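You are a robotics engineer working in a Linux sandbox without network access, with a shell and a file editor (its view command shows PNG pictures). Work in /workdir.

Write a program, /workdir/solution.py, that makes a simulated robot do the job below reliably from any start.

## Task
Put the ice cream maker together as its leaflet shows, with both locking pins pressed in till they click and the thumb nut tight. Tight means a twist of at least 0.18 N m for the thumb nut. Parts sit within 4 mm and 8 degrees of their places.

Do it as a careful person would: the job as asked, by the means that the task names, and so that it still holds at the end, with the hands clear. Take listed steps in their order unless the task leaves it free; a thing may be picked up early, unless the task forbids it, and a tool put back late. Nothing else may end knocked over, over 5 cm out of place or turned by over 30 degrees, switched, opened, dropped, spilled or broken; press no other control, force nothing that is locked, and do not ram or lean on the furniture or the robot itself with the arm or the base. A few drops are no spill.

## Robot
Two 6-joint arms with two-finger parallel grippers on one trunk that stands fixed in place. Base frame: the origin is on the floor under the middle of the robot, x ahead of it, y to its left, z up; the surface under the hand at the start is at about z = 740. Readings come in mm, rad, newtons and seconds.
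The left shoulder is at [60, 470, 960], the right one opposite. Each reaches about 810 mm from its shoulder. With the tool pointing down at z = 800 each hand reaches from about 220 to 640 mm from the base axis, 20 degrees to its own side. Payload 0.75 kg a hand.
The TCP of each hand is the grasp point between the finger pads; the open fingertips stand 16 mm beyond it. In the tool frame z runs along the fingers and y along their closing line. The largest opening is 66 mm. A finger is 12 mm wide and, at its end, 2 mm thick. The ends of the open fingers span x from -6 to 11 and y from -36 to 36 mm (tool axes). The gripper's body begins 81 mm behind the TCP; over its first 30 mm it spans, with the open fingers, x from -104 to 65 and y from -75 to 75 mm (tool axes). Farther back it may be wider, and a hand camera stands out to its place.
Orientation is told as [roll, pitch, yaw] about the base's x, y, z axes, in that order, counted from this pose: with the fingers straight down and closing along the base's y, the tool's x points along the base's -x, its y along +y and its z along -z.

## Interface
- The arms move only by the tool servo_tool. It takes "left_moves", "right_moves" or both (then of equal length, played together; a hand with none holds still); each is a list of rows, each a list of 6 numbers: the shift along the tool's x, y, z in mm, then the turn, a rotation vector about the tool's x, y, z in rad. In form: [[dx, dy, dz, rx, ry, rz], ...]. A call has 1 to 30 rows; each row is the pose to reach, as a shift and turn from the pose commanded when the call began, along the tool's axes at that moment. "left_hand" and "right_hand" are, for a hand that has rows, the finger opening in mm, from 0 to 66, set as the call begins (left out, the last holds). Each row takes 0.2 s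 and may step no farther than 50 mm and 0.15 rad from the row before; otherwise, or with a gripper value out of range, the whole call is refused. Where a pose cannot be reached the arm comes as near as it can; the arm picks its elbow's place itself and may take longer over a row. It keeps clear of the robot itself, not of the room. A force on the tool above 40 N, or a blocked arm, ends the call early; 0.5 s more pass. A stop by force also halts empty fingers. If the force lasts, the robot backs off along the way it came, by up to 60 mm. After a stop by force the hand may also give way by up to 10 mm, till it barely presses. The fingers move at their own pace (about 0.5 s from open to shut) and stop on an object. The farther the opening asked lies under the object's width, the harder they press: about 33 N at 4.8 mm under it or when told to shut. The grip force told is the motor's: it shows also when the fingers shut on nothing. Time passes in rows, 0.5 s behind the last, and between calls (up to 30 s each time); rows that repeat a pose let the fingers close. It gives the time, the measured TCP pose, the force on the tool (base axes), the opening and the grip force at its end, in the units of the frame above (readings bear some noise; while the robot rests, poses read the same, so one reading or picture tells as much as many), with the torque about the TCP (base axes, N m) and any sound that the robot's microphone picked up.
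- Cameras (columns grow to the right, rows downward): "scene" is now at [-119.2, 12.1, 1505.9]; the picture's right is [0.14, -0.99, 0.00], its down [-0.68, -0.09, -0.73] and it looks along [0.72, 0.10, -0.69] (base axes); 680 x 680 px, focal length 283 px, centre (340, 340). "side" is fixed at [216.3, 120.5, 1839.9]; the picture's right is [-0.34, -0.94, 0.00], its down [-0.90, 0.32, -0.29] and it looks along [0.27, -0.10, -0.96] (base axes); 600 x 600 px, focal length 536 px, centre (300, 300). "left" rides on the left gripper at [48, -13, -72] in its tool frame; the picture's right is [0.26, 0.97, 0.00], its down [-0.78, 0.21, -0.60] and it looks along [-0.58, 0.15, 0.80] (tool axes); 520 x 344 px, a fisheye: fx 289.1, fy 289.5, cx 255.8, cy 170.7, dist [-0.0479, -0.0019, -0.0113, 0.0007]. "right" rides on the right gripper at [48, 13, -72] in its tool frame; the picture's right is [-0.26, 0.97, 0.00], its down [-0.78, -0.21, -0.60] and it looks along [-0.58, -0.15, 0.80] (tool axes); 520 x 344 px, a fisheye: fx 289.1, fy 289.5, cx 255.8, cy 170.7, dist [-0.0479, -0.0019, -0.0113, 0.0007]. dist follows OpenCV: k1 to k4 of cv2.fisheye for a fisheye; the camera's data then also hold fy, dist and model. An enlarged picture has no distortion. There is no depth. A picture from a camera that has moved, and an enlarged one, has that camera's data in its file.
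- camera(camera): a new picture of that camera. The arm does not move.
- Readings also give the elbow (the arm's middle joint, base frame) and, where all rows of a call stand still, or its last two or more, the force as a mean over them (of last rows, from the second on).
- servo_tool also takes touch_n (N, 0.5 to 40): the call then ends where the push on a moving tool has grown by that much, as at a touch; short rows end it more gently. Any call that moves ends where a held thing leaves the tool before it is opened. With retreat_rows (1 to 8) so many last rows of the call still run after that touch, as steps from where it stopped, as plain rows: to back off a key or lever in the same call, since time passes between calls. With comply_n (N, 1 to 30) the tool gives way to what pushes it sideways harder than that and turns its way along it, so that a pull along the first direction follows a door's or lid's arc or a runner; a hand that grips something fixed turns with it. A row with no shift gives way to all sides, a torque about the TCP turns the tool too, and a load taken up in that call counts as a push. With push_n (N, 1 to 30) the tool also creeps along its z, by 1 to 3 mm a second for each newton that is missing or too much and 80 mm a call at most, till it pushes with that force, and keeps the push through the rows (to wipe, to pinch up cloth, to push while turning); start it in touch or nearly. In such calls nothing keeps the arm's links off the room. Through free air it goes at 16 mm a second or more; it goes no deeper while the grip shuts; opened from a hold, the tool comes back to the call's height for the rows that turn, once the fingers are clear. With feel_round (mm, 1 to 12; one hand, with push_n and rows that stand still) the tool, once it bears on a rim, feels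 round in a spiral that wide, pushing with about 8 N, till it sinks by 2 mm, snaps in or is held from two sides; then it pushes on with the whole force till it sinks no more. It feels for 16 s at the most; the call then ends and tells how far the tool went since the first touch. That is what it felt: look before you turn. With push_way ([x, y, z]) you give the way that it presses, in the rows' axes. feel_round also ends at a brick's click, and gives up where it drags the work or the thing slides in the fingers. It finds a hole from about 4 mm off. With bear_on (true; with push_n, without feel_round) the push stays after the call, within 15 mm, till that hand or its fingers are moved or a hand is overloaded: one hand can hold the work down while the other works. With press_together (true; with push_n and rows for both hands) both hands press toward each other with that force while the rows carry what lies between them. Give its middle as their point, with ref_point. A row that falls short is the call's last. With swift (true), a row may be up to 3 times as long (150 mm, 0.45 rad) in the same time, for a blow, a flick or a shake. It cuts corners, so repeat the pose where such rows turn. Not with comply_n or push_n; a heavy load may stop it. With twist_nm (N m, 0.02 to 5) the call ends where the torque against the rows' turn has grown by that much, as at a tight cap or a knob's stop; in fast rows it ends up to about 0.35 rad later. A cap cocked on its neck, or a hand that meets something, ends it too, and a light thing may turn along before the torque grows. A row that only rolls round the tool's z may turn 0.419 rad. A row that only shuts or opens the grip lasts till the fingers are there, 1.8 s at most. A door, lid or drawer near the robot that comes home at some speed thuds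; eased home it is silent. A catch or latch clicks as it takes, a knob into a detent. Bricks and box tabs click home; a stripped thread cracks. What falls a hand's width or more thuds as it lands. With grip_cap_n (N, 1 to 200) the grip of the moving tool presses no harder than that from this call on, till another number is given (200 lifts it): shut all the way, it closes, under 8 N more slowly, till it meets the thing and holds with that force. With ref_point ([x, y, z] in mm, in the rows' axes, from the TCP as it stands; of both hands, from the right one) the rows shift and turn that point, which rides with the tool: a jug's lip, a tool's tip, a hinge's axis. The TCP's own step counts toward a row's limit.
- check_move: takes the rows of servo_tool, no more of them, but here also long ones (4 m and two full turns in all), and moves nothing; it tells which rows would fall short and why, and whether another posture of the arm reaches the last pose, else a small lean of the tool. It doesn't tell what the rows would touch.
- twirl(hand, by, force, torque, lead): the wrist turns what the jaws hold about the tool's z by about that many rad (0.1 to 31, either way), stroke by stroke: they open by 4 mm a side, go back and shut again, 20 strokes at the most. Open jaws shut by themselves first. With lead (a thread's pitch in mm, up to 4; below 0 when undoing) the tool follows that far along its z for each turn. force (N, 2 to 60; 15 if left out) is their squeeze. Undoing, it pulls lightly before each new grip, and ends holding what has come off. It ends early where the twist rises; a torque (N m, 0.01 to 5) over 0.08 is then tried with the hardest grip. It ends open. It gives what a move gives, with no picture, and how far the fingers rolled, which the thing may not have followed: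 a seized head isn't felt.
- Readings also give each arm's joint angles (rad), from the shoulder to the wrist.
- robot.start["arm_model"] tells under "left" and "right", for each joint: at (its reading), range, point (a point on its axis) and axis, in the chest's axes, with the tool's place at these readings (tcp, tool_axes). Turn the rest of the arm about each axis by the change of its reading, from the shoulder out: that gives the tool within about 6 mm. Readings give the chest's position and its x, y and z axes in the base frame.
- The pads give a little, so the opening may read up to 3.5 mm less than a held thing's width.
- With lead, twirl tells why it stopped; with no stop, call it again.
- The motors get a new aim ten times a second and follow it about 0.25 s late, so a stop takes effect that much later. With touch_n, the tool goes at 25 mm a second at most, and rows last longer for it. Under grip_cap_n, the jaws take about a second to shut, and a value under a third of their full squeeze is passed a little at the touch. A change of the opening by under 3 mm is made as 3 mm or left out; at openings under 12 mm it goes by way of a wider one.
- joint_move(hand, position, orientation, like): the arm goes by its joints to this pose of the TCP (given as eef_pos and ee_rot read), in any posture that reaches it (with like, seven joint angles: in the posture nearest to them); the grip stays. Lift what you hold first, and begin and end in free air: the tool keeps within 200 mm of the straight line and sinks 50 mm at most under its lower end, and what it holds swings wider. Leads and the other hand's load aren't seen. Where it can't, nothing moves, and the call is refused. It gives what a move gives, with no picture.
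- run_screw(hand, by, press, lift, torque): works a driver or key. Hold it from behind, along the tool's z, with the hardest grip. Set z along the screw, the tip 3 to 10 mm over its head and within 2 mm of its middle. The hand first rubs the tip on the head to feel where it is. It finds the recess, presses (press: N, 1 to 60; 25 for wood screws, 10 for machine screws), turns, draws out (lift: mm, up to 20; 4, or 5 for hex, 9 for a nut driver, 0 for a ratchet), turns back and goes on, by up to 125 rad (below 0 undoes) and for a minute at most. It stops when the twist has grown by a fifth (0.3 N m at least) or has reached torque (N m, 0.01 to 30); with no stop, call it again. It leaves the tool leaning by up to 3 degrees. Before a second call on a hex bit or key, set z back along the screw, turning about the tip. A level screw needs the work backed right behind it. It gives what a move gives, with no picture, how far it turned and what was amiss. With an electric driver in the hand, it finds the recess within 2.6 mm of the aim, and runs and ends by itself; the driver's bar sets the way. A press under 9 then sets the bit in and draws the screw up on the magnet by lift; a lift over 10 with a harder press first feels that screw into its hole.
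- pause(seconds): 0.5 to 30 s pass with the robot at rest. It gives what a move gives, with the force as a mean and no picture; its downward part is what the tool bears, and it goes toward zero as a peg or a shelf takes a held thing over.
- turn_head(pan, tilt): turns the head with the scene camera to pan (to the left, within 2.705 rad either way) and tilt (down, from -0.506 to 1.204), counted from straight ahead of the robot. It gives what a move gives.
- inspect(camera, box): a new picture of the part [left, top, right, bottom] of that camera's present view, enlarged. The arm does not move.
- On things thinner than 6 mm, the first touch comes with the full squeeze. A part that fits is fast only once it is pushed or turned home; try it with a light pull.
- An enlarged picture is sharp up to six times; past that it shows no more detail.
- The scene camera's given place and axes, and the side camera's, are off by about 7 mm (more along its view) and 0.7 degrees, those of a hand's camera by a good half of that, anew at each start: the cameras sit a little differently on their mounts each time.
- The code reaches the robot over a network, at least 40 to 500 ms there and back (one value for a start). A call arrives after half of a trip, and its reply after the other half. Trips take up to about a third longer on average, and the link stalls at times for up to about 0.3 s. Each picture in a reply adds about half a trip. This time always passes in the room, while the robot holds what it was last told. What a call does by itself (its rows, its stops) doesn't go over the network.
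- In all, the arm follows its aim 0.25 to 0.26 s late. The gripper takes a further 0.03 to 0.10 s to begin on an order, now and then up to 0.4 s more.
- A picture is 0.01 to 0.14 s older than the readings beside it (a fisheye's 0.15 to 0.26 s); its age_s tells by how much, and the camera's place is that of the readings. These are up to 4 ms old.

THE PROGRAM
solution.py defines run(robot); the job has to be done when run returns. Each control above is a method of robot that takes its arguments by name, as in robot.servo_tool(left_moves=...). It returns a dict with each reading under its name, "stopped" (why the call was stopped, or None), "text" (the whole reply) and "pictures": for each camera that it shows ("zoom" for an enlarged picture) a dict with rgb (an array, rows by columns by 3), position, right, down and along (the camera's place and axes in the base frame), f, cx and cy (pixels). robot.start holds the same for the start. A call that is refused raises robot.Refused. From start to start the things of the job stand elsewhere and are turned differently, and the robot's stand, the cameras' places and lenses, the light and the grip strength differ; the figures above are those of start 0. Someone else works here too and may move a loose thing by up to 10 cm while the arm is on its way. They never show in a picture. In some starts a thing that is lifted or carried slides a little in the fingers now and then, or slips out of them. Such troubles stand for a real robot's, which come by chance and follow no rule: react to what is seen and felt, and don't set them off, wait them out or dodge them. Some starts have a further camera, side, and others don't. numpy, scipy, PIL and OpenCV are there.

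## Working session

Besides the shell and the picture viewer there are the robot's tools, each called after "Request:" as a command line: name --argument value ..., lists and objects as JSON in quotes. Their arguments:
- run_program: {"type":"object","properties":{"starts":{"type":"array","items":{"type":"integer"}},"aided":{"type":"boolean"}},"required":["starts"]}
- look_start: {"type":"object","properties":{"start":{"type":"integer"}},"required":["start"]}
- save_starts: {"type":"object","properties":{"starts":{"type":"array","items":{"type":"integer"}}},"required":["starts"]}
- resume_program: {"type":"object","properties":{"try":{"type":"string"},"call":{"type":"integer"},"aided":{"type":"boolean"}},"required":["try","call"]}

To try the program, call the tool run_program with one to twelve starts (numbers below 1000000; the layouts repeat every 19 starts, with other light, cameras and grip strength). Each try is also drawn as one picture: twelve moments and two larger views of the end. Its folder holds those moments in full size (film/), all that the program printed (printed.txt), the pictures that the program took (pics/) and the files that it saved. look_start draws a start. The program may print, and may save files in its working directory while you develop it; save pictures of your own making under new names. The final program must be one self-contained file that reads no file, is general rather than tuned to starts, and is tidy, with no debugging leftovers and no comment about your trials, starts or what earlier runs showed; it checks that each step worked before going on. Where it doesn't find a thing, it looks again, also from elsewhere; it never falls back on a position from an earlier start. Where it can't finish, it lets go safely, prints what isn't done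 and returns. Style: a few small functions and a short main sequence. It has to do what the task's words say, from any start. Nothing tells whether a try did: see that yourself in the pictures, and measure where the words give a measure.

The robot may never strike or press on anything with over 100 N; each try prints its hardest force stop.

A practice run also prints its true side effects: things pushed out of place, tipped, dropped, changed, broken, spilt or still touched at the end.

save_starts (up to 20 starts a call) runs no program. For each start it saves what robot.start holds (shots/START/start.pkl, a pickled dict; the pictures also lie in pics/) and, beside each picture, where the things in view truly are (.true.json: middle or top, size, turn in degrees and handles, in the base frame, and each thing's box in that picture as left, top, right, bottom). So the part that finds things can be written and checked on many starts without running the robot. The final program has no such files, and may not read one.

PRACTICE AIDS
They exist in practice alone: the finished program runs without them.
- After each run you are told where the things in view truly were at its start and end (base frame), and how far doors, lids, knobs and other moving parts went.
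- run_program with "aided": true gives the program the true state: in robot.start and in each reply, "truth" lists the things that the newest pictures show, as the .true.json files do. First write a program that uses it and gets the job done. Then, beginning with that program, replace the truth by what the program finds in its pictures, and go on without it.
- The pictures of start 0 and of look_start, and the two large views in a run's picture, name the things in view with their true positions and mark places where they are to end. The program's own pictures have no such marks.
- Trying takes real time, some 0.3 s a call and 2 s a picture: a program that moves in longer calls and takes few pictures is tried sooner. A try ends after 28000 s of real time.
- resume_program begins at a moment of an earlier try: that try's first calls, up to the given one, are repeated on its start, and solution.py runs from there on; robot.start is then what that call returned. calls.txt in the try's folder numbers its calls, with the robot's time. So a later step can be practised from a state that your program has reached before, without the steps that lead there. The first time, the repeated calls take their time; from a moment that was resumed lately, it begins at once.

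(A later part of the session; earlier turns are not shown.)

```bash
cd /workdir; cat src/e_arm.py src/f_bench.py
```

```text
# ---------------------------------------------------------------- arms

UPPER, LOWER, WRIST, BEND = 305.85, 300, 199.8, 0.19596
LOWEST = np.array([-2.2, -1.7, 0.5, -2.3, 0.3, -2.95])
HIGHEST = np.array([2.2, 1.2, 2.8, 2.3, 2.1, 2.95])
DOWN = turn(Y, np.pi)
SAG = np.array([0, 0.02, 0.3, 0, 0, 0]) * DEG
LAGS = np.array([[-0.19, -0.2, -0.26, -0.2, -0.3, -0.2], [0.19, 1.8, 0.75, 0.3, 0.58, 0.33]]) * DEG
STIFFNESS = 1000 * np.array([300, 280, 550, 300, 400, 50])


def orientation(angles):
    return exp(np.r_[0, 0, 0, Rotation.from_euler("xyz", angles).as_rotvec()]) @ DOWN


def strain(joints):
    """A cost for joint angles near their limits, and a prohibitive one beyond them."""
    room = np.minimum(joints - LOWEST, HIGHEST - joints)
    return (np.exp(-np.maximum(room, 0) / [0.1, 0.1, 0.25, 0.3, 0.2, 0.1]) + 100 * (room < 0)).sum(-1)


def line(start, end, step):
    """Poses on the straight way to the end, at most this far apart."""
    change = log(inv(start) @ end)
    count = int(max(norm(change[:3]), 250 * norm(change[3:])) / step) + 1
    return start @ exp(np.outer(np.arange(1, count + 1) / count, change))


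class Arm:
    """One arm: its kinematics with the estimated errors of its joints, and its moves."""

    def __init__(self, robot, belief, name):
        self.robot, self.belief, self.name = robot, belief, name
        self.side = 1 if name == "left" else -1
        self.shoulder = shift(60, 470 * self.side, 960)
        self.errors = np.r_[np.zeros(6), SAG]
        self.slot = belief.enrol(self, np.array([1, 1, 1.5, 2, 2, 2.5, 0, 0.05, 0.1, 0.3, 0.3, 0]) * DEG)
        self.hand = Body(belief, name, PALM, self)
        self.fingers = [Body(belief, "finger", shape, self.hand) for shape in FINGERS]
        self.joints, self.lags, self.command = np.zeros(6), LAGS.copy(), None
        self.load, self.unloaded_lags = None, None
        self.read(robot.start)
        self.mount = inv(self.chain(self.joints)[-1]) @ given_pose(robot.start["pictures"][name])
        self.camera = Body(belief, name, None, self.hand, self.mount, spread(3.5, 0.35))

    def chain(self, joints):
        """The poses of the six joints and of the tool."""
        base, lift, elbow, twist, wrist, roll = np.moveaxis(joints, -1, 0)
        poses = [self.shoulder @ turn(Z, base)]
        for step in (turn(Y, lift + BEND), shift(z=UPPER) @ turn(Y, elbow - BEND), shift(z=LOWER) @ turn(Z, twist),
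                     turn(Y, wrist), turn(Z, roll), shift(z=WRIST)):
            poses.append(poses[-1] @ step)
        return np.array(poses)

    def solve(self, poses):
        """The joint angles for tool poses; those out of reach get a stretched elbow."""
        wrist = at(inv(self.shoulder) @ poses, [0, 0, -WRIST])
        x, y, z = np.moveaxis(wrist, -1, 0)
        elbow = np.arccos(np.clip((x * x + y * y + z * z - UPPER ** 2 - LOWER ** 2) / (2 * UPPER * LOWER), -1, 1))
        lift = np.arctan2(np.hypot(x, y), z) - np.arctan2(LOWER * np.sin(elbow), UPPER + LOWER * np.cos(elbow))
        base = np.arctan2(y, x)
        rest = turn(Y, -lift - elbow) @ turn(Z, -base) @ poses
        return np.stack([base, lift - BEND, elbow + BEND, np.arctan2(rest[..., Y, Z], rest[..., X, Z]),
                         np.arccos(np.clip(rest[..., Z, Z], -1, 1)), np.arctan2(rest[..., Z, Y], -rest[..., Z, X])], -1)

    def axes(self, joints):
        """For each joint, the small change of the tool's pose that turning it makes."""
        poses = self.chain(joints)[:6]
        axes = poses[range(6), :3, [Z, Y, Y, Z, Y, Z]]
        return np.c_[np.cross(poses[:, :3, 3], axes), axes].T

    def torques(self, joints):
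        """Roughly what the arm's weight puts on each joint, in N m."""
        poses, axes = self.chain(joints), self.axes(joints)
        masses = ((2, 0.8, poses[2, :3, 3]), (3, 0.6, poses[3, :3, 3]), (6, 0.65, at(poses[6], [0, 0, -105])))
        return sum(-0.00981 * kg * (np.arange(6) < carriers) * (axes[Z] + np.cross(axes[3:].T, place)[:, Z])
                   for carriers, kg, place in masses)

    def error(self, joints):
        return self.errors[:6] + self.errors[6:] * self.torques(joints)

    @property
    def pose(self):
        return self.chain(self.joints + self.error(self.joints))[-1]

    def slopes(self):
        slopes, axes = np.zeros((6, len(self.belief.cover))), self.axes(self.joints + self.error(self.joints))
        slopes[:, self.slot] = np.c_[axes, axes * self.torques(self.joints)]
        return slopes

    def correct(self, change):
        self.errors = self.errors + change

    def read(self, reply):
        """Takes in the readings after a move. What the joints' errors leave unexplained changes with it."""
        joints = self.solve(shift(*reply[self.name + "_eef_pos"]) @ orientation(reply[self.name + "_ee_rot"]))
        share = np.exp(-norm(joints - self.joints) / 0.6 - 0.03)
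        self.hand.local = exp(share * log(self.hand.local))
        self.hand.fade(share)
        self.hand.loosen(spread(0.7, 0.15) * np.sqrt(1 - share ** 2))
        self.joints, self.opening = joints, reply[self.name + "_gripper_width"]
        for side, finger in zip((-1, 1), self.fingers):
            finger.put(self.hand.pose @ shift(y=side * self.opening / 2), self.hand, spread(0.25, 0.1))

    def blockers(self):
        return [(body.shape, body.pose) for body in [self.hand] + self.fingers] + [(FOREARM, self.chain(self.joints)[3])]

    def subdivide(self, path, mm, rad):
        """The path of joint angles, filled in so that no step of the tool is over these."""
        tools, finer = self.chain(path)[-1], [path[0]]
        for start, end, step in zip(path, path[1:], inv(tools[:-1]) @ tools[1:]):
            count = int(max(norm(step[:3, 3]) / mm, norm(log(step)[3:]) / rad, abs(end - start).max() / 0.2)) + 1
            finer.extend(np.linspace(start, end, count + 1)[1:])
        return path if len(finer) == len(path) else self.subdivide(np.array(finer), 1.1 * mm, 1.1 * rad)

    def call(self, control, **arguments):
        reply = getattr(self.robot, control)(**arguments)
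        self.read(reply)
        return reply

    def send(self, commands, opening=None, **options):
        """Commands these joint angles in turn, as rows of the tool."""
        commands = self.subdivide(np.vstack([self.command, commands]), 40, 0.12)[1:]
        if opening is not None:
            options[self.name + "_hand"] = float(opening)
        while len(commands):
            rows = np.array([log(pose) for pose in inv(self.chain(self.command)[-1]) @ self.chain(commands[:30])[-1]])
            count = 1 + np.argmax(np.r_[norm(np.diff(rows[:, 3:], axis=0), axis=1), 1] > 0.149)
            reply = self.call("servo_tool", **{self.name + "_moves": rows[:count].tolist()}, **options)
            self.command, commands = self.joints if reply["stopped"] else commands[count - 1], commands[count:]
            if reply["stopped"]:
                raise Trouble(f"the {self.name} arm stopped: {reply['stopped']}")
        return reply

    def move(self, path, opening=None, learn=0.6):
        """Takes the joints along a path. Each is commanded ahead by the lag that friction gives it,
        and left slack at the end. In free air, a share of what they miss by is learnt as lag."""
        slack, half = self.lags.mean(0), (self.lags[0] - self.lags[1]) / 2
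        reached, way, commands = self.joints, np.zeros(6), []
        for joints in path:
            moves = abs(joints - reached) > 0.03 * DEG
            way = np.where(moves, np.sign(joints - reached), way)
            if not commands and len(path) > 1:
                commands.append(reached - slack - way * half)
            reached = np.where(moves, joints, reached)
            commands.append(reached - slack - way * half)
        reply = self.send(commands + commands[-1:] * 2 + [reached - slack], opening)
        shares = np.where([way > 0, way < 0], 1, 0.6) * abs(way)
        self.lags += learn * shares * np.clip(self.joints - reached, -2 * DEG, 2 * DEG)
        return reply

    def joints_for(self, pose):
        """The readings at which the hand truly has this pose."""
        joints = self.solve(pose @ inv(self.hand.local))
        return joints - self.error(joints)

    def go(self, pose, step=12, opening=None, learn=0.4):
        return self.move([self.joints_for(each) for each in line(self.hand.pose, pose, step)], opening, learn)

    def grip(self, opening):
        return self.send([self.command] * 3, opening)

    def press(self, end, tip):
        """Presses ever harder with a point of the hand, straight down towards the end pose, till something
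        snaps in. Each joint is commanded beyond by what it gives way, so that nothing pushes sideways."""
        trim = np.zeros(6)
        for force in range(6, 64, 3):
            point = at(self.hand.pose, tip)
            aim = self.joints_for(shift(z=point[Z] - at(end, tip)[Z]) @ end)
            axes = self.axes(aim)
            gives = -force * (axes[Z] + np.cross(axes[3:].T, point)[:, Z]) / STIFFNESS
            trim += 0.5 * (aim - self.joints) * (force > 6)
            if "snap" in str(self.send([aim - self.lags.mean(0) + gives + trim] * 4).get("heard")):
                return True
        return False

    def rest_pose(self):
        return shift(300, 560 * self.side, 1080) @ DOWN

    def reset(self):
        """Goes to rest by the joints, which also makes the commanded pose known."""
        pose = self.rest_pose()
        self.call("joint_move", hand=self.name, position=pose[:3, 3].tolist(), orientation=[0, 0, 0])
        self.command, self.lags = self.solve(pose), LAGS.copy()


# ---------------------------------------------------------------- finding things

GOOD_FIT = 0.5
PAD = shift(3, 0, 10)
LENS = [0.0007, -0.0113, -0.0019, -0.0479, 1]
WIDE = [100, 0, 420, 240]
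UPRIGHT = [(0, 0)]
TILTS = {BAR: [(0, 3), (0, 15)], PIN: [(105, 6), (90, 10), (0, 8)], NUT: [(0, 2), (0, 25)]}
NAMES = {TUB: "tub", CAN: "can", PACK: "ice pack", DASHER: "dasher", LID: "lid", BAR: "cross bar", PIN: "locking pin",
         CRANK: "crank", NUT: "thumb nut", PACK_TRAY: "tray", CAN_TRAY: "tray"}
ON_TABLE = (TUB, PACK_TRAY, CAN_TRAY)


def lift_of(shape):
    """How far over the table a shape's lowest point may lie."""
    return 0 if shape in ON_TABLE else 16 if shape is BAR else 7


def resting_poses(shape, places):
    """Random poses in which a shape may lie with its middle over these places."""
    tilts = TILTS.get(shape, UPRIGHT)
    mean, deviation = np.transpose(tilts)[:, rng.integers(len(tilts), size=1000)]
    yaw, spin = rng.uniform(-np.pi, np.pi, 1000), rng.choice(circle(4), 1000)
    poses = turn(Z, yaw) @ turn(X, rng.normal(mean, deviation) * DEG) @ turn(Z, spin) @ shift(*-shape.middle)
    poses[:, Z, 3] -= at(poses, shape.skin)[..., Z].min(1)
    poses = np.resize(poses, (len(places), 4, 4))
    poses[:, :3, 3] += np.c_[places, TABLE + rng.uniform(-1, lift_of(shape) + 1, len(places))]
    return poses


class Evidence:
    """What one view tells for or against poses of a shape, leaving out what known things cover."""

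    def __init__(self, view, shape, known):
        self.view, self.shape, self.into_view = view, shape, inv(view.pose)
        self.edges = shape.edges[np.argsort(shape.rank)[:150]]
        self.blockers = view.blockers + [(part.shape, self.into_view @ part.pose) for part in known]
        grid = np.mgrid[2:view.size[Y]:4, 2:view.size[X]:4][::-1]
        rays = np.c_[(grid.reshape(2, -1).T - view.centre) / view.focus, np.ones(grid[0].size)]
        reach = (view.pose[Z, 3] - TABLE - 13) / np.maximum(-along(view.pose, rays)[:, 2:], 0.1)
        covered = view.hidden(rays * reach, self.blockers).reshape(grid[0].shape)
        self.free = cv2.dilate(cv2.resize(covered.astype(np.uint8), view.size), np.ones((5, 5))) == 0
        self.clutter = cv2.blur((1 / (1 + (view.distances / 2) ** 2)).mean(0), (41, 41))
        if shape.colour:
            colour = colour_maps(view.rgb)[shape.colour] * self.free
            size = int(3 * shape.radius * view.focus / np.median(reach))
            self.colour = colour - cv2.blur(colour, (size, size))

    def lookup(self, points):
        pixels, inside = self.view.pixels(points)
        column, row = np.moveaxis(np.rint(pixels).astype(int), -1, 0)
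        return (row, column), inside & self.free[row, column]

    def of_colour(self, poses):
        if not self.shape.colour:
            return 0
        where, free = self.lookup(at(self.into_view @ poses, self.shape.spots))
        return ((self.colour[where] - 0.3) * free).mean(1)

    def of_edges(self, poses, blur, count=150):
        agree, shown, points = self.view.agreement(self.edges[:count], self.into_view @ poses, blur)
        where, free = self.lookup(points)
        chance = 0.15 + self.clutter[where] * np.sqrt(blur / 2)
        return ((agree - chance) * shown * free).sum(1) / np.maximum(shown.sum(1), 0.4 * count)

    def of_fit(self, pose):
        """Up to 1 if the shape fits here, and below 0 if it does not; less if little of it shows."""
        pose = self.into_view @ pose
        quality = self.view.fit(self.shape, pose, np.diag(spread(1.5, 2) ** 2), self.blockers)[-1]
        if quality is None:
            return 0
        shown = self.lookup(outline(self.edges, pose)[0])[1].mean()
        return (quality - 0.55) / 0.45 * min(1, 0.2 + 1.3 * shown)


def detect(views, shape, known):
    """The pose of a shape that these views speak for most, and how much they do."""
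    evidence = [Evidence(view, shape, known) for view in views]
    lift, swing = lift_of(shape), 180 / shape.radius
    step = spread([4, 4, 3], [swing * (shape in TILTS)] * 2 + [swing])

    def likeliest(places, count):
        poses = resting_poses(shape, places)
        hints = sum(each.of_colour(poses) if shape.colour else each.of_edges(poses, 10, 30) for each in evidence)
        return poses[np.argsort(-hints)[:count]]

    def score(poses, scale):
        middles, lowest = at(poses, shape.middle), at(poses, shape.skin[::5])[..., Z].min(1)
        clash = sum(np.maximum(0, 2 - part.shape.distance(at(inv(part.pose), middles))) for part in known)
        clash += np.maximum(0, abs(lowest - TABLE - lift / 2) - lift / 2 - (10 if shape in ON_TABLE + (PIN,) else 3))
        return sum(0.6 * each.of_colour(poses) + each.of_edges(poses, max(2, 8 * scale)) for each in evidence) - 0.05 * clash

    def steps(count):
        return rng.normal(size=(count, 6)) * step @ adjoint(shift(*shape.middle)).T

    places = rng.uniform([180, -620], [700, 620], (100000, 2))
    seen = [view.pixels(at(inv(view.pose), np.c_[places, np.full(len(places), TABLE)]))[1] for view in views]
    places = at(likeliest(places[np.any(seen, 0)], 5000), shape.middle)[:, :2]
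    results = []
    while len(places) and len(results) < 8 and not any(support > 0.4 * len(views) for _, support in results):
        pose, value = climb(score, likeliest(rng.normal(places[0], 12, (12000, 2)), 1500), steps, 8)
        results.append((pose, (value + sum(each.of_fit(pose) for each in evidence)) / 2))
        places = places[norm(places - places[0], axis=1) > 25]
    return max(results, key=lambda result: result[1])


# ---------------------------------------------------------------- the work place

ROOM = Shape([block([0, -900, 600], [1000, 900, TABLE], lines="", grain=2000),
              block([-300, -600, 600], [165, 600, 835], lines="", grain=2000),
              block([725, -330, 600], [1000, 330, 1005], lines="", grain=2000)])
BASE = Shape([tube(75, -130, 60, lines="")])
RAISE = np.array([0, -1, 0, 0, 0.8, 0])


def gripper_points(opening):
    """Points on the gripper, and the room to leave round each: the more, the farther from the tips."""
    points = np.vstack([PALM.skin] + [finger.skin + [0, side * opening / 2, 0] for side, finger in zip((-1, 1), FINGERS)])
    return points, 0.07 * (TIP[0] - points[:, Z])


class Bench:
    """The robot and the things in front of it."""

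    def __init__(self, robot):
        self.robot, self.belief, self.parts = robot, Belief(), []
        self.arms = [Arm(robot, self.belief, name) for name in ("left", "right")]
        self.scene = Body(self.belief, "scene", None, None, given_pose(robot.start["pictures"]["scene"]), spread(7, 0.7))

    def window(self, camera, points):
        """The box in a camera's picture that holds these points."""
        lens, points = self.robot.start["pictures"][camera.name], at(inv(camera.pose), points)
        angle = np.arctan2(norm(points[:, :2], axis=1), points[:, Z]).clip(0, 1.2)
        radius = angle * np.polyval(LENS, angle ** 2) if "dist" in lens else np.tan(angle)
        pixels = unit(points[:, :2]) * radius[:, None] * lens["f"] + [lens["cx"], lens["cy"]]
        size = np.array(lens["rgb"].shape[1::-1])
        half = np.clip(np.ptp(pixels, axis=0).max() / 2 + 5, size[X] / 12, 125 if "dist" in lens else 300)
        middle = np.clip((pixels.min(0) + pixels.max(0)) / 2, half, size - half)
        return np.r_[middle - half, middle + half].astype(int).tolist()

    def look(self, camera, points=None, keep=False):
        """A view of these points, or a wide one. One to keep stays of use after the camera has moved."""
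        box = WIDE if points is None else self.window(camera, points)
        picture = self.robot.inspect(camera=camera.name, box=box)["pictures"]["zoom"]
        for arm in self.arms:
            if camera is arm.camera:
                arm.joints = arm.solve(given_pose(picture) @ inv(arm.mount))
        if keep:
            camera = Body(self.belief, camera.name, parent=camera)
            camera.attach(None)
        view = View(picture, camera)
        view.blockers = [(shape, inv(view.pose) @ pose) for arm in self.arms for shape, pose in arm.blockers()
                         if shape in FINGERS or arm.name != camera.name]
        return view

    def track(self, view, body, slip=None):
        """Corrects the estimates by where the view shows a body. Gives the quality of the fit.

        A slip is an unseen move, as for Body.loosen, that is allowed for if it explains the view better.
        """
        expected, slopes = self.belief.relation(body, view.camera)
        cover = slopes @ self.belief.cover @ slopes.T + np.diag(spread(0.2, 0.2) ** 2)
        others = [(part.shape, inv(view.pose) @ part.pose) for part in self.parts if part is not body]
        others += [blocker for blocker in view.blockers if blocker[0] is not body.shape]
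        *fit, quality = view.fit(body.shape, expected, cover, others)
        if slip and quality is not None and quality < 0.8:
            *wider, better = view.fit(body.shape, expected, cover + body.doubt(*slip), others)
            if better > max(quality + 0.12, GOOD_FIT + 0.1):
                fit, quality = wider, better
                body.loosen(*slip)
        if quality and quality > GOOD_FIT:
            self.belief.update(body, view.camera, *fit)
        return quality

    def slip(self, part):
        """How a part may move unseen: in the fingers, on the table, or where it sits."""
        for arm in self.arms:
            if part is arm.load:
                return spread([4, 1, 4], [2, 8, 2]), arm.hand.pose @ PAD
        if part.shape in ON_TABLE:
            return spread([8, 8, 0], [0, 0, 4]), part.pose
        return spread(3, [3, 3, 8]), shift(*at(part.pose, part.shape.middle))

    def watch(self, cameras, parts, points, doubt=0.1):
        """Looks at these points and corrects the parts' poses. Gives each part's best fit."""
        slips = [self.slip(part) for part in parts]
        for part, (deviations, about) in zip(parts, slips):
            part.loosen(doubt * deviations, about)
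        views = [self.look(camera, points) for camera in cameras]
        return np.max([[self.track(view, *each) or 0 for each in zip(parts, slips)] for view in views], 0)

    def find(self, shape, views):
        """Adds a part of this shape that the views show and that is not known yet; None if there is none."""
        pose, support = detect(views, shape, self.parts)
        if support < 0.15 * len(views) + (0 if shape in ON_TABLE else 0.1):
            return None
        part = Body(self.belief, NAMES[shape], shape)
        self.lay(part, pose)
        self.parts.append(part)
        for view in views:
            self.track(view, part)
        return part

    def lay(self, part, pose):
        """Takes a part to lie at about this pose."""
        tilt = 8 if part.shape in TILTS else 0.2
        if part.shape in ON_TABLE:
            pose = shift(*pose[:2, 3], TABLE) @ turn(Z, np.arctan2(pose[Y, X], pose[X, X]))
        deviations = spread([10, 10, 0.3] if part.shape in ON_TABLE else 4, [tilt, tilt, 4])
        part.put(pose, None, deviations, shift(*at(pose, part.shape.middle)))

    def clearance(self, poses, points, margins, skip=None):
        """For each pose, the least room that these points have, riding on it, beyond their margins."""
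        points = at(poses, points)
        room = ROOM.distance(points)
        things = [(part.shape, part.pose) for part in self.parts if part is not skip]
        for shape, pose in things + [(BASE, arm.shoulder) for arm in self.arms]:
            local = at(inv(pose), points)
            near = ((local > shape.low - 25) & (local < shape.high + 25)).all(-1)
            room[near] = np.minimum(room[near], shape.distance(local[near]))
        return (room - margins).min(-1)

    def travel(self, arm, pose, opening=None):
        """Takes the hand to a pose by the joints, raised on the way as far as need be."""
        points, margins = gripper_points(max(arm.opening, opening or 0))
        if arm.load:
            points = np.vstack([points, at(arm.load.local, arm.load.shape.skin)])
            margins = np.r_[margins, np.zeros(len(arm.load.shape.skin))]
        start, end, best = arm.joints, arm.joints_for(pose), (np.inf, None)
        for up, down in sorted(itertools.product((0, 0.1, 0.2, 0.35, 0.55), repeat=2), key=sum):
            if up + down >= best[0]:
                break
            path = arm.subdivide(np.array([start, start + up * RAISE, end + down * RAISE, end]), 36, 0.11)
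            hands = arm.chain(np.array([(path[:-1] + path[1:]) / 2, path[1:]]) + arm.error(end))[-1].reshape(-1, 4, 4)
            wanted = np.min([norm(hands[:, :3, 3] - place[:3, 3], axis=1) for place in (arm.hand.pose, pose)], 0) / 4
            lack = np.maximum(0, np.minimum(wanted, 18) - self.clearance(hands, points, margins, arm.load))
            best = min(best, (up + down + 0.1 * lack.max(), path[1:]), key=lambda option: option[0])
        arm.move(best[1], opening, 0.7)

    def park(self, arm):
        if norm(arm.hand.pose[:3, 3] - arm.rest_pose()[:3, 3]) > 50:
            self.travel(arm, arm.rest_pose())

    def survey(self, arm, target, heading, distance):
        """A wide view of a point from as straight above as the arm can, the hand turned to this heading."""
        poses = exp(rng.normal(size=(3000, 6)) * spread(0, [22, 22, 6])) @ turn(Z, heading) @ DOWN
        rays = along(poses @ arm.mount, unit(np.array([0, -0.3, 1])))
        poses[:, :3, 3] = target - distance * rays - at(poses, arm.mount[:3, 3])
        costs = strain(arm.solve(poses)) + 4 * rays[:, Z] + np.maximum(0, 985 - poses[:, Z, 3]) / 5
        self.travel(arm, poses[np.argmin(costs + np.maximum(0, poses[:, X, 3] - 580) / 10)], 66)
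        view = self.look(arm.camera, keep=True)
        for part in self.parts:
            if part.shape in ON_TABLE:
                self.track(view, part)
        return view
```

```bash
cd /workdir; cat src/g_steps.py src/h_job.py
```

```text
# ---------------------------------------------------------------- taking hold

STAND_OFF = 50


class Grasp:
    """A way to hold a part: the hand's pose on it, its width there, the play for the open fingers, a cost."""

    def __init__(self, pose, width, play, cost):
        self.pose, self.width, self.opening, self.cost = pose, width, min(66, width + 2 * play), cost


def grasps(point, width, yaws, pitches=range(-40, 41, 8), plays=(8, 4), cost=0):
    """The grasps at a point, turned about the part's axis and leaning about the closing line."""
    return [Grasp(turn(Z, yaw) @ shift(*point) @ turn(Y, pitch * DEG) @ turn(Z, flip) @ DOWN @ inv(PAD),
                  width, play, cost + (pitch / max(*pitches, 1)) ** 2 + 2 / play)
            for yaw in yaws for pitch in pitches for flip in circle(2) for play in plays]


GRASPS = {
    TUB: grasps([HOLE_X, 0, 143], 47, circle(2), plays=[9]),
    CAN: grasps([0, 34.8, 100], 2.4, circle(24), plays=[8]),
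    PACK: grasps([0, 0, 114], 20, [0]) + grasps([0, 0, 112], 46, [np.pi / 2], cost=0.5),
    DASHER: grasps([0, 0, 132], 11.6, circle(24) / 2, plays=[9]),
    LID: grasps([0, 0, 17.5], 30, circle(12) / 2, plays=[8]),
    BAR: grasps([0, 0, 8.5], 34.8, [0]),
    PIN: grasps([0, 0, 33.5], 20.6, circle(36) / 2, range(-100, 101, 10), (5, 2.5)),
    CRANK: grasps([8, 0, 8.5], 19.4, [0]),
    NUT: grasps([0, 0, 9.5], 26.8, circle(24) / 2, [0], (7, 3.5)),
}
for each in GRASPS[NUT]:
    each.pose = each.pose @ shift(PAD[X, 3])
PRESSES = [Grasp(turn(Z, yaw) @ shift(z=42) @ turn(Y, pitch * DEG) @ DOWN @ shift(-TIP[2 if pitch < 0 else 1], 0, -TIP[0]),
                 0, 0, (pitch / 15) ** 2) for yaw in circle(24) for pitch in (-25, -15, 15, 25)]


def tightness(room):
    """A cost for little room."""
    return 2 * np.exp(-np.maximum(room, 0) / 2) + 5 * np.maximum(-room, 0)


def reach_costs(arm, hands, rise):
    """What it costs the arm to bring the hand to these poses along its axis, and up or down by rise."""
    poses = hands, hands @ shift(z=-STAND_OFF), shift(z=rise) @ hands
    return np.max([strain(arm.solve(each) - arm.errors[:6]) for each in poses], 0)


def room_cost(bench, hand, opening, rise, skip):
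    poses = np.array([hand, hand @ shift(z=-12), hand @ shift(z=-30), shift(z=rise) @ hand])
    return tightness(bench.clearance(poses, *gripper_points(opening), skip).min())


def plan(bench, arm, part, goals, rise, options=None):
    """The cheapest grasp of a part and goal pose for it, and their cost."""
    options = options or GRASPS[part.shape]
    poses = np.array([grasp.pose for grasp in options])
    takes, puts = part.pose @ poses, goals[:, None] @ poses
    blindness = 8 * np.maximum(0, -(poses @ arm.mount)[:, Z, Z] - 0.82)
    costs = reach_costs(arm, takes, 40) + [grasp.cost for grasp in options] + blindness + reach_costs(arm, puts, rise)
    costs += 0.05 * abs(arm.solve(puts)[..., 5] - arm.solve(takes)[:, 5])
    checked = set()
    while True:
        goal, k = np.unravel_index(costs.argmin(), costs.shape)
        if (goal, k) in checked or costs[goal, k] > 100:
            return costs[goal, k], options[k], goals[goal]
        if k in checked:
            costs[goal, k] += room_cost(bench, puts[goal, k], options[k].width + 8, rise, part)
        else:
            costs[:, k] += room_cost(bench, takes[k], options[k].opening, 40, None)
        checked.add((goal, k) if k in checked else k)


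def around(point, radius):
    return np.asarray(point) + radius * np.r_[np.eye(3), -np.eye(3)]


def sees(bench, arm, part, radius):
    """Whether the hand's camera shows the part about where it is thought to be."""
    points = np.r_[at(part.pose, part.shape.skin), around(at(part.pose, part.shape.middle), radius)]
    return bench.watch([arm.camera], [part], points, 0.25)[0] > GOOD_FIT


def take(bench, arm, part, grasp):
    """Closes the hand on a part."""
    bench.travel(arm, part.pose @ grasp.pose @ shift(z=-STAND_OFF), grasp.opening)
    if not sees(bench, arm, part, 45):
        raise Trouble(f"the {part.name} is not where it was")
    arm.go(part.pose @ grasp.pose @ shift(z=-22))
    if not sees(bench, arm, part, 30):
        raise Trouble(f"the {part.name} has moved")
    lags = arm.lags.copy()
    for _ in range(4):
        arm.go(part.pose @ grasp.pose, 7)
        if norm(log(inv(arm.hand.pose) @ part.pose @ grasp.pose)[:3]) < 1.8:
            break
    else:
        arm.lags = lags
    arm.grip(0)
    if not grasp.width - 5 < arm.opening < grasp.width + 3:
        raise Trouble(f"the {part.name} is not in the hand")
    part.attach(arm.hand)
    part.loosen(spread(1.5, 3), arm.hand.pose @ PAD)
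    arm.load, arm.unloaded_lags = part, arm.lags.copy()


def let_go(arm, parent):
    """Opens the hand and draws it back; what it held now rests on the parent."""
    part, arm.load, arm.lags = arm.load, None, arm.unloaded_lags
    part.attach(parent)
    arm.go(arm.hand.pose, opening=min(66, arm.opening + 10), learn=0)
    arm.go(arm.hand.pose @ shift(z=-STAND_OFF))


# ---------------------------------------------------------------- fitting in

class Insertion:
    """Brings the held part straight down to its seat, a pose on a base."""

    def __init__(self, bench, arm, base, goal):
        self.bench, self.arm, self.part, self.base, self.seat = bench, arm, arm.load, base, inv(base.pose) @ goal

    def hand_at(self, height):
        return self.base.pose @ shift(z=height) @ self.seat @ inv(self.part.local)

    def miss(self):
        """How far the part is from its seat: sideways and in height."""
        x, y, z = (inv(self.base.pose @ self.seat) @ self.part.pose)[:3, 3]
        return np.hypot(x, y), z

    def look(self, doubt=0.1):
        parts = list(dict.fromkeys([self.bench.parts[0], self.base, self.part]))
        points = np.r_[at(self.part.pose, self.part.shape.skin), around(self.part.pose[:3, 3], 55)]
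        fits = self.bench.watch([self.arm.camera, self.bench.scene], parts, points, doubt)
        for part, fit in zip(parts, fits):
            if fit < GOOD_FIT and part in (parts[0], parts[-1]):
                raise Trouble(f"the {part.name} is not where it should be")

    def hover(self, height):
        self.bench.travel(self.arm, self.hand_at(height))
        self.look(0.3)

    def aim(self, height, play):
        for _ in range(5):
            if self.miss()[0] < play and abs(self.miss()[1] - height) < 2.5:
                break
            self.arm.go(self.hand_at(height), 8)

    def sink(self, end, push=5.5):
        """Goes down in short steps, unless the part bears on something. Tells whether it got to this height."""
        height = self.miss()[1]
        while end < self.miss()[1] < height + push:
            height -= 3
            self.arm.go(self.hand_at(height), learn=0)
        return self.miss()[1] <= end

    def enter(self, gate, play, depth=4):
        """Gets the part past a height at which it meets a rim, trying round the aim if it bears there."""
        seat = self.seat
        for attempt in range(12):
            if attempt or self.miss()[1] > gate + 8:
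                self.arm.go(self.hand_at(gate + 6), 8)
                self.look()
            self.seat = shift(*at(turn(Z, 2.4 * attempt), [0.5 * np.sqrt(max(0, attempt - 1)), 0, 0])) @ seat
            self.aim(gate + 4, play)
            if self.sink(gate - depth):
                return
        raise Trouble(f"the {self.part.name} does not go in")

    def settle(self):
        """Lowers the part till it rests, and lets go."""
        if self.miss()[1] > 8:
            self.arm.go(self.hand_at(5), 5, learn=0)
        self.sink(-4, 4)
        let_go(self.arm, self.base)
        self.look(0.4)


# ---------------------------------------------------------------- the job

ROUND, SQUARE = turn(Z, circle(24)), turn(Z, circle(4))
CAN_FLOOR = FLOOR + 4


def region(y_from, y_to):
    return [[x, y, z] for x, z in ((210, TABLE), (680, TABLE), (680, TABLE + 150)) for y in (y_from, y_to)]


def take_stock(bench):
    """Finds the tub, the trays and the parts, and on the way learns the errors of arms and cameras."""
    for arm in bench.arms:
        arm.reset()
    tub = bench.find(TUB, [bench.look(bench.scene, region(-180, 200))])
    middle = tub.pose[Y, 3]
    for arm, tray, shapes in zip(bench.arms, (PACK_TRAY, CAN_TRAY), ([BAR] + [PACK] * 4 + [NUT, PIN, PIN], [CAN, LID, CRANK, DASHER])):
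        views = [bench.look(bench.scene, region(middle + 90 * arm.side, middle + 480 * arm.side))]
        first = bench.survey(arm, at(tub.pose, [0, 0, 70]), -0.8 * arm.side, 300)
        for finger in arm.fingers:
            bench.track(first, finger)
        tray = bench.find(tray, views) or bench.find(tray, [bench.survey(arm, [450, middle + 280 * arm.side, TABLE], 0, 400)])
        for heading, ahead in ((-1.4, -60), (1.0, 0), (-0.3, 100)):
            views.append(bench.survey(arm, tray.pose[:3, 3] + [ahead, 0, 20], heading * arm.side, 370))
        bench.park(arm)
        for shape in shapes:
            bench.find(shape, views)
    return tub


def arm_for(bench, part):
    return min(bench.arms, key=lambda arm: norm(part.pose[:3, 3] - arm.shoulder[:3, 3]))


def search(bench, shape, place):
    """Looks for a loose part round a place, from several sides."""
    arm = min(bench.arms, key=lambda arm: norm(place - arm.shoulder[:3, 3]))
    for each in bench.arms:
        bench.park(each)
    views = [bench.look(bench.scene, around(place, 190))]
    for heading in (-1.2, 0.8, -0.2, -2):
        views.append(bench.survey(arm, place, heading * arm.side, 330))
        part = len(views) > 2 and bench.find(shape, views)
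        if part:
            return part
    raise Trouble(f"no {NAMES[shape]} is to be seen")


def fetch(bench, shape, goals, rise):
    """Takes up a loose part of this shape. Gives the arm, and the one of the goals that suits its hold."""
    place = np.array([450, -250 if shape in (CAN, LID, CRANK, DASHER) else 280, TABLE])
    for attempt in range(4):
        loose = [part for part in bench.parts if part.shape is shape and part.parent is None]
        part = max(loose, key=lambda part: part.pose[X, 3]) if loose else search(bench, shape, place)
        arm = arm_for(bench, part)
        for other in bench.arms:
            if other is not arm:
                bench.park(other)
        cost, grasp, goal = plan(bench, arm, part, goals, rise)
        try:
            take(bench, arm, part, grasp)
            arm.go(shift(z=rise / 3 + 10) @ arm.hand.pose, learn=0.8)
            return arm, goal
        except Trouble:
            place = np.r_[part.pose[:2, 3], TABLE]
            bench.parts.remove(part)
            arm.load = None
            arm.go(arm.hand.pose, opening=grasp.opening, learn=0)
            arm.go(arm.hand.pose @ shift(z=-STAND_OFF))
    raise Trouble(f"the {NAMES[shape]} could not be taken")


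def draw_near(bench, tub):
    """Slides the tub by a bracket to where both hands reach over it, keeping clear of the other things."""
    ends = np.array([shift(x, y) for x in range(300, 400, 15) for y in range(-90, 91, 15)])
    ends = ends @ shift(*-tub.pose[:2, 3]) @ tub.pose
    skin = TUB.skin[(TUB.skin[:, Z] > 5) & (norm(TUB.skin[:, :2], axis=1) > 85)]
    rooms = np.array([bench.clearance(line(tub.pose, end, 15)[1:] @ shift(z=5), skin, 0, tub).min(initial=25) for end in ends])
    reaches = np.max([norm((ends - arm.shoulder)[:, :2, 3], axis=1) for arm in bench.arms], 0)
    goal = ends[np.argmin(reaches / 20 + tightness(rooms / 3))]
    (_, grasp, _), arm = min(((plan(bench, arm, tub, goal[None], 0), arm) for arm in bench.arms), key=lambda option: option[0][0])
    take(bench, arm, tub, grasp)
    arm.go(goal @ inv(tub.local), 8, learn=0)
    let_go(arm, None)
    bench.lay(tub, tub.pose)
    bench.watch([arm.camera, bench.scene], [tub], at(tub.pose, TUB.skin))


def start_insertion(bench, shape, base, seats, height):
    arm, goal = fetch(bench, shape, base.pose @ seats, height)
    job = Insertion(bench, arm, base, goal)
    job.hover(height)
    return job


def fit_can(bench, tub):
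    job = start_insertion(bench, CAN, tub, shift(z=FLOOR) @ ROUND, 125)
    job.enter(71, 2.5)
    job.enter(29.5, 1)
    job.settle()
    return job.part


def fit_pack(bench, tub):
    packs = [part.local[:3, 3] for part in bench.parts if part.shape is PACK and part.parent is tub]
    free = np.array([pocket for pocket in POCKETS if all(norm(pack - pocket[:3, 3]) > 40 for pack in packs)])
    job = start_insertion(bench, PACK, tub, (shift(z=FLOOR) @ free[:, None] @ ENDS).reshape(-1, 4, 4), 125)
    job.enter(71, 1.2, 8)
    job.settle()


def fit_dasher(bench, tub):
    job = start_insertion(bench, DASHER, tub, shift(z=CAN_FLOOR) @ ENDS, 130)
    job.enter(111, 0.8)
    job.enter(26.5, 1)
    job.settle()
    return job.part


def over_shaft(bench, shape, tub, dasher, seats, plays):
    """Threads a part over the dasher's shaft; from then on it aims for its seat on the tub."""
    arm, goal = fetch(bench, shape, tub.pose @ seats, 210 - seats[0, Z, 3])
    seat = inv(tub.pose) @ goal
    level = seat[Z, 3] - CAN_FLOOR
    job = Insertion(bench, arm, dasher, shift(*at(dasher.pose, [0, 0, level]) - goal[:3, 3]) @ goal)
    job.hover(190 - level)
    for gate, play in zip((171, 159.4, 149.4), plays):
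        job.enter(gate - level, play)
    return Insertion(bench, arm, tub, tub.pose @ seat)


def fit_lid(bench, tub, dasher):
    job = over_shaft(bench, LID, tub, dasher, shift(z=FLOOR + 108.5) @ ROUND, (2, 1, 0.8))
    job.enter(5.5, 0.7, 3.5)
    job.settle()


def fit_bar(bench, tub, dasher):
    job = over_shaft(bench, BAR, tub, dasher, shift(z=SEAT) @ ENDS, (2, 0.8, 0.6))
    job.enter(7.7, 0.8)
    job.settle()
    return job.part


def press_home(job):
    """Presses a pin in with the edge of the shut fingertips."""
    bench, arm, pin, seat = job.bench, job.arm, job.part, job.base.pose @ job.seat
    grasp = plan(bench, arm, pin, seat[None], 0, PRESSES)[1]
    top = np.array([0, 0, PIN.high[Z]])
    for attempt in range(4):
        bench.travel(arm, shift(z=35) @ seat @ grasp.pose, 0)
        job.look()
        if job.miss()[1] < 2:
            return
        for height, learn in ((8, 0.4), (8, 0.4), (3, 0), (3, 0), (-1, 0)):
            seat = job.base.pose @ job.seat
            arm.go(shift(*at(pin.pose, top) - at(seat, top - [0, 0, height])) @ seat @ grasp.pose, 6, learn=learn)
        try:
            if arm.press(seat @ grasp.pose, at(inv(grasp.pose), top)):
                pin.put(seat, job.base, spread(0.5, 1))
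        except Trouble:
            pin.loosen(spread(2, 3))
        arm.go(shift(z=25) @ seat @ grasp.pose, learn=0)
    raise Trouble("a locking pin does not click")


def fit_pin(bench, tub):
    pins = [part.local[:3, 3] for part in bench.parts if part.shape is PIN and part.parent is tub]
    holes = np.array([hole for hole in ENDS @ shift(HOLE_X, 0, SEAT - 15) if all(norm(pin - hole[:3, 3]) > 40 for pin in pins)])
    job = start_insertion(bench, PIN, tub, (holes[:, None] @ ROUND).reshape(-1, 4, 4), 50)
    seat = job.seat
    job.enter(26.7, 0.8)
    job.enter(15, 0.6, 3)
    job.settle()
    job.seat = seat
    press_home(job)


def fit_crank(bench, tub, dasher):
    seats = [seat for seat in shift(z=149.4) @ SQUARE if abs((dasher.local @ seat)[X, X]) > 0.7]
    job = start_insertion(bench, CRANK, dasher, np.array(seats), 45)
    job.enter(21.6, 1.2)
    job.enter(10, 0.5)
    job.settle()
    return job.part
```

```bash
cd /workdir; cat tools/dev.py tools/build.py; echo ------; cat e1.py; echo ------; cat e3.py; echo -----; ls; ls runs; sed -n '/^def fit_crank/,$p' runs/023_start41/solution.py | sed -n '/^SWEEP/,$p'
```

```text
# ---- development hooks
import pickle as _pk, time as _time, io as _io, os as _os, traceback as _tb
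np.set_printoptions(precision=2,suppress=True,linewidth=200)
_LOG=open('log.txt','w');_N={'call':0,'pic':0,'clock':0};_REC=[];_TR=[]
def note(*a,show=False):
    s=' '.join('%.2f'%x if isinstance(x,(float,np.floating)) else str(x) for x in a)
    _LOG.write('[%d %.0f] %s\n'%(_N['call'],_N['clock'],s));_LOG.flush()
    if show: print(s)
def d6(T): return log(T)*[1,1,1,57.3,57.3,57.3]
class Spy:
    def __init__(s,r): s.r=r;s.start=r.start;s.Refused=r.Refused;s.truth=r.start.get('truth')
    def __getattr__(s,k):
        def f(**kw):
            r=getattr(s.r,k)(**kw);_N['call']+=1;_N['clock']=r.get('clock',_N['clock'])
            if 'truth' in r: s.truth=r['truth']
            if k=='inspect': _N['pic']+=1
            q=dict(r);q['pictures']={n:{**p,'rgb':cv2.imencode('.png',p['rgb'])[1]} for n,p in r.get('pictures',{}).items()};_REC.append((k,kw,q))
            if r.get('stopped') or k not in('servo_tool','inspect','joint_move') or any(w in r['text'] for w in('heard',)):
                note('TEXT',k,[l for l in r['text'].split('\n') if not l.startswith(('left_','right_','chest','head','clock','truth'))][:6])
            return r
        return f
_track=Bench.track
def _t(self,view,body,*a):
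    p0=inv(view.pose)@body.pose;q=_track(self,view,body,*a)
    if q is not None:
        p=inv(view.pose)@body.pose;c=shift(*body.shape.middle)
        note('  pic',view.n,view.camera.name,'f%d'%view.focus,body.name,float(q),d6(inv(p0@c)@p@c).round(1))
        B=[(x.shape,inv(view.pose)@x.pose) for x in self.parts if x is not body]+[b for b in view.blockers if b[0] is not body.shape]
        E=view.visible_edges(body.shape,p,B,400);_TR.append((view.n,view.camera.name,_SN[body.shape],q,p,[(_SN[a],c) for a,c in B]))
        for u in view.pixels(outline(E,p)[0])[0] if len(E) else []: cv2.circle(view.im,tuple(int(x) for x in u*8),7,(0,255,0) if q>GOOD_FIT else (255,0,255),-1,cv2.LINE_AA,3)
    cv2.imwrite('v%03d.jpg'%view.n,view.im[...,::-1],[1,90]);return q
Bench.track=_t
_look=Bench.look
def _l(self,*a,**k):
    v=_look(self,*a,**k);v.n=_N['pic'];v.im=v.rgb.copy();return v
Bench.look=_l
_move=Arm.move
def _m(self,path,*a,**k):
    r=_move(self,path,*a,**k);T=self.chain(path[-1])[-1];H=self.chain(self.joints)[-1]
    note('  move',self.name,len(path),self.hand.pose[:3,3].round(),'err',(H-T)[:3,3].round(1),'w',self.opening);return r
Arm.move=_m
_grip=Arm.grip
def _g(self,o):
    r=_grip(self,o);note('grip',self.name,o,self.opening,r[self.name+'_grip_force'],r[self.name+'_ft_force']);return r
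Arm.grip=_g
_detect=detect
def detect(views,shape,known):
    t=_time.time();p,s=_detect(views,shape,known);note('detect',NAMES[shape],len(views),float(s),at(p,shape.middle).round(),'tilt',round(np.degrees(np.arccos(min(1,p[2,2])))),'%.1fs'%(_time.time()-t));return p,s
_plan=plan
def plan(bench,arm,part,goals,rise,*a):
    t=_time.time();r=_plan(bench,arm,part,goals,rise,*a);g=r[1]
    note('plan',arm.name,part.name,'cost',float(r[0]),'w',g.width,g.opening,'pitch',round(np.degrees(np.arccos(-g.pose[2,2]))),'q',arm.solve(part.pose@g.pose),arm.solve(r[2]@g.pose),'%.1fs'%(_time.time()-t));return r
def _wrap(cls,name,post):
    f=getattr(cls,name)
    def g(self,*a,**k):
        try: r=f(self,*a,**k)
        except Trouble as t: note('TROUBLE in',name,t);raise
        post(self,r,a);return r
    setattr(cls,name,g)
def _off(s): return d6(inv(s.base.pose@s.seat)@s.part.pose).round(1)
_wrap(Insertion,'look',lambda s,r,a:note('LOOK',s.part.name,_off(s),'base',d6(inv(s.bench.parts[0].pose)@s.base.pose if s.base.parent else s.base.pose).round(1),'hand',d6(inv(DOWN)@s.part.local).round(1) if s.arm.load else ''))
_wrap(Insertion,'aim',lambda s,r,a:note('AIM',s.part.name,a,_off(s)))
_wrap(Insertion,'sink',lambda s,r,a:note('SINK',s.part.name,a,r,_off(s)))
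_wrap(Insertion,'settle',lambda s,r,a:note('SEATED',s.part.name,_off(s),show=True))
_TI=Trouble.__init__
def _ti(s,*a): note('Trouble:',*a,show=True);_TI(s,*a)
Trouble.__init__=_ti
_SH={k:v for k,v in list(globals().items()) if isinstance(v,Shape)};_SH.update(F0=FINGERS[0],F1=FINGERS[1])
_SN={v:k for k,v in _SH.items()}
class _P(_pk.Pickler):
    def persistent_id(s,o):
        if isinstance(o,Spy): return 'robot'
        if isinstance(o,Shape): return [k for k,v in _SH.items() if v is o][0]
        if isinstance(o,type) and globals().get(o.__name__) is o: return 'class '+o.__name__
def checkpoint(name,state):
    with open('ck_%s.pkl'%name,'wb') as f: _P(f,2).dump(state)
    note('CHECKPOINT',name,'call',_N['call']+_N.get('base',0))
def restore(path,robot):
    class U(_pk.Unpickler):
        def persistent_load(s,k): return robot if k=='robot' else globals()[k[6:]] if k.startswith('class ') else _SH[k]
    robot.start=_pk.load(open(_os.path.dirname(path)+'/rec.pkl','rb'))[0]
    tag='CHECKPOINT '+_os.path.basename(path)[3:-4]+' ';_N['base']=int([l for l in open(_os.path.dirname(path)+'/log.txt') if tag in l][0].split()[-1])
    return U(open(path,'rb')).load()
def txt(r): return [l[:400] for l in r['text'].split('\n') if not l.startswith(('left','right_','right j','chest','head','truth','clock'))]
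def tru(robot,name): return [(t['centre'],t['yaw'],t['tilt']) for t in robot.truth or [] if t['name']==name]
def one(b,shape): return [p for p in b.parts if p.shape is shape][0]
def guarded(main):
    def run(robot):
        robot=Spy(robot);t=_time.time()
        try: main(robot)
        except Exception: note(_tb.format_exc()[-500:],show=True)
        note('calls',_N['call'],'pics',_N['pic'],'clock',_N['clock'],'real %.0f'%(_time.time()-t),show=True)
        _pk.dump((robot.start,_REC),open('rec.pkl','wb'));_pk.dump(_TR,open('tracks.pkl','wb'))
    return run
import glob,sys
src=''.join(open(f).read() for f in sorted(glob.glob('/workdir/src/[a-z]_*.py')))
open('/workdir/sol.py','w').write(src)
extra=''.join('\n\n'+open(f).read() for f in sys.argv[1:])
open('/workdir/solution.py','w').write(src+extra)
------
@guarded
def run(robot):
    b=Bench(robot);tub=take_stock(b);checkpoint('stock',b)
    draw_near(b,tub);checkpoint('near',b)
    fit_can(b,tub);checkpoint('can',b)
    for k in range(4): fit_pack(b,tub)
    checkpoint('packs',b)
    d=fit_dasher(b,tub);checkpoint('dasher',b)
    fit_lid(b,tub,d);checkpoint('lid',b)
    fit_bar(b,tub,d);checkpoint('bar',b)
------
SWEEP=Shape([tube(r,a,b,lines="") for r,a,b in((30,0,30),(43,30,50),(56,50,80),(85,80,105),(110,105,260))])
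HOLDS=[Grasp(shift(57.4,0,32)@turn(Z,y*DEG)@turn(Y,p*DEG)@turn(Z,f)@DOWN@inv(PAD),22.8,5,(y/50)**2) for y in range(-50,51,10) for p in range(40,101,10) for f in circle(2)]
_SN[SWEEP]='SWEEP';_SH['SWEEP']=SWEEP
@guarded
def run(robot):
    b,job=restore('/workdir/runs/023_start41/ck_snug.pkl',robot);tub=b.parts[0];crank=one(b,CRANK);arm=job.arm;nut=job.part;other=b.arms[1]
    def tz(r): return float(np.array(r['left_ft_torque'])@arm.hand.pose[:3,2])
    arm.grip(0);r=arm.send([arm.command+[0,0,0,0,0,1.3]])
    for k in range(26):
        r=arm.send([arm.command+[0,0,0,0,0,.1 if k<14 else .2]]*3)
        b.robot.inspect(camera='scene',box=b.window(b.scene,around(nut.pose[:3,3],60)))
        n,c=tru(robot,'thumb nut'),tru(robot,'hand crank')
        note('%.0f'%np.degrees(arm.joints[5]),'lag %.1f'%np.degrees(arm.command[5]-arm.joints[5]),tz(r),arm.opening,n and (n[0][0][2],n[0][1]),c and (c[0][0][2],c[0][1:]),r.get('heard',''),show=True)
-----
ba5.pkl
e1.py
e2.py
e3.py
old
pics
runs
shots
sol.py
solution.py
src
start0
t1.py
t2.py
t3.py
tools
002_start0
003_start0
004_start0
004_start19
005_start0
006_start20
006_start22
006_start23
006_start27
006_start28
006_start29
006_start30
006_start32
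006_start33
006_start34
006_start35
006_start36
007_start0
007_start22
008_start0
008_start22
009_start22
010_start22
011_start22
012_start22
013_start22
014_start38
014_start41
014_start42
014_start46
015_start41
016_start41
017_start41
018_start41
019_start41
020_start41
021_start41
022_start41
023_start41
024_start41
025_start41
SWEEP=Shape([tube(r,a,b,lines="") for r,a,b in((30,0,30),(43,30,50),(56,50,80),(85,80,105),(110,105,260))])
HOLDS=[Grasp(shift(57.4,0,32)@turn(Z,y*DEG)@turn(Y,p*DEG)@turn(Z,f)@DOWN@inv(PAD),22.8,5,(y/50)**2) for y in range(-50,51,10) for p in range(40,101,10) for f in circle(2)]
_SN[SWEEP]='SWEEP';_SH['SWEEP']=SWEEP
@guarded
def run(robot):
    b,job=restore('/workdir/runs/022_start41/ck_on.pkl',robot);tub=b.parts[0];dasher=one(b,DASHER);crank=one(b,CRANK);arm=job.arm;nut=job.part;other=b.arms[1]
    let_go(arm,tub)
    crank.attach(tub);yaw=np.arctan2(dasher.local[1,0],dasher.local[0,0]);dasher.put(tub.pose@shift(z=CAN_FLOOR)@turn(Z,yaw),tub,spread(.4,[.1,.1,2]))
    axis=lambda:tub.pose@shift(z=CAN_FLOOR+161)
    b.watch([arm.camera,b.scene],[tub,crank,nut],around(nut.pose[:3,3],80),.3)
    note('nut',d6(inv(axis())@nut.pose),'crank',d6(crank.local),show=True)
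    sweep=Body(b.belief,'sweep',SWEEP,None,axis());b.parts.append(sweep)
    c,g,_=plan(b,other,crank,crank.pose[None],0,HOLDS);b.parts.remove(sweep)
    note('hold',c,d6(g.pose),other.solve(crank.pose@g.pose),show=True)
    b.park(arm)
    b.travel(other,crank.pose@g.pose@shift(z=-STAND_OFF),g.opening+6);sees(b,other,crank,45)
    other.go(crank.pose@g.pose@shift(z=-22));sees(b,other,crank,30)
    for k in range(2): other.go(crank.pose@g.pose,7)
    other.grip(24.5)
    def hand(h,roll):
        q=arm.joints_for(axis()@shift(z=19.5+h)@DOWN);q[5]=roll;return arm.chain(q+arm.error(q))[-1]@arm.hand.local
    b.travel(arm,hand(50,-2.6),36);b.watch([arm.camera,b.scene],[tub,crank,nut],around(nut.pose[:3,3],60),.1)
    for h in(20,5,5): arm.go(hand(h,-2.6),8)
    note('hand',d6(inv(axis())@arm.hand.pose@DOWN),show=True)
    checkpoint('ready',(b,job))
    def tz(r): return float(np.array(r['left_ft_torque'])@arm.hand.pose[:3,2])
    for stroke in range(7):
        arm.grip(0);L=[]
        try:
            for k in range(4):
                r=arm.send([arm.command+[0,0,0,0,0,1.3]],twist_nm=.15);L.append(round(tz(r),2))
        except Trouble: L.append('stop')
        v=b.look(b.scene,around(nut.pose[:3,3],90));b.track(v,nut,(spread([.5,.5,2],1),nut.pose))
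        note(stroke,arm.opening,L,arm.joints[5],d6(inv(axis())@arm.hand.pose@DOWN)[:3],tru(robot,'thumb nut'),tru(robot,'hand crank'),show=True)
        if 'stop' in L: break
        arm.grip(35);arm.send([np.r_[arm.command[:5],-2.6]])
        arm.go(hand(max(0,3-stroke),-2.6),learn=0)
    checkpoint('snug',(b,job))
    for k in range(25):
        r=arm.send([arm.command+[0,0,0,0,0,.03]]*3);note(arm.command[5],arm.joints[5],tz(r),txt(r),show=True)
        if abs(tz(r))>.35: break
    v=b.look(b.scene,around(nut.pose[:3,3],90));b.track(v,nut);note(tru(robot,'thumb nut'),tru(robot,'hand crank'),show=True)
```

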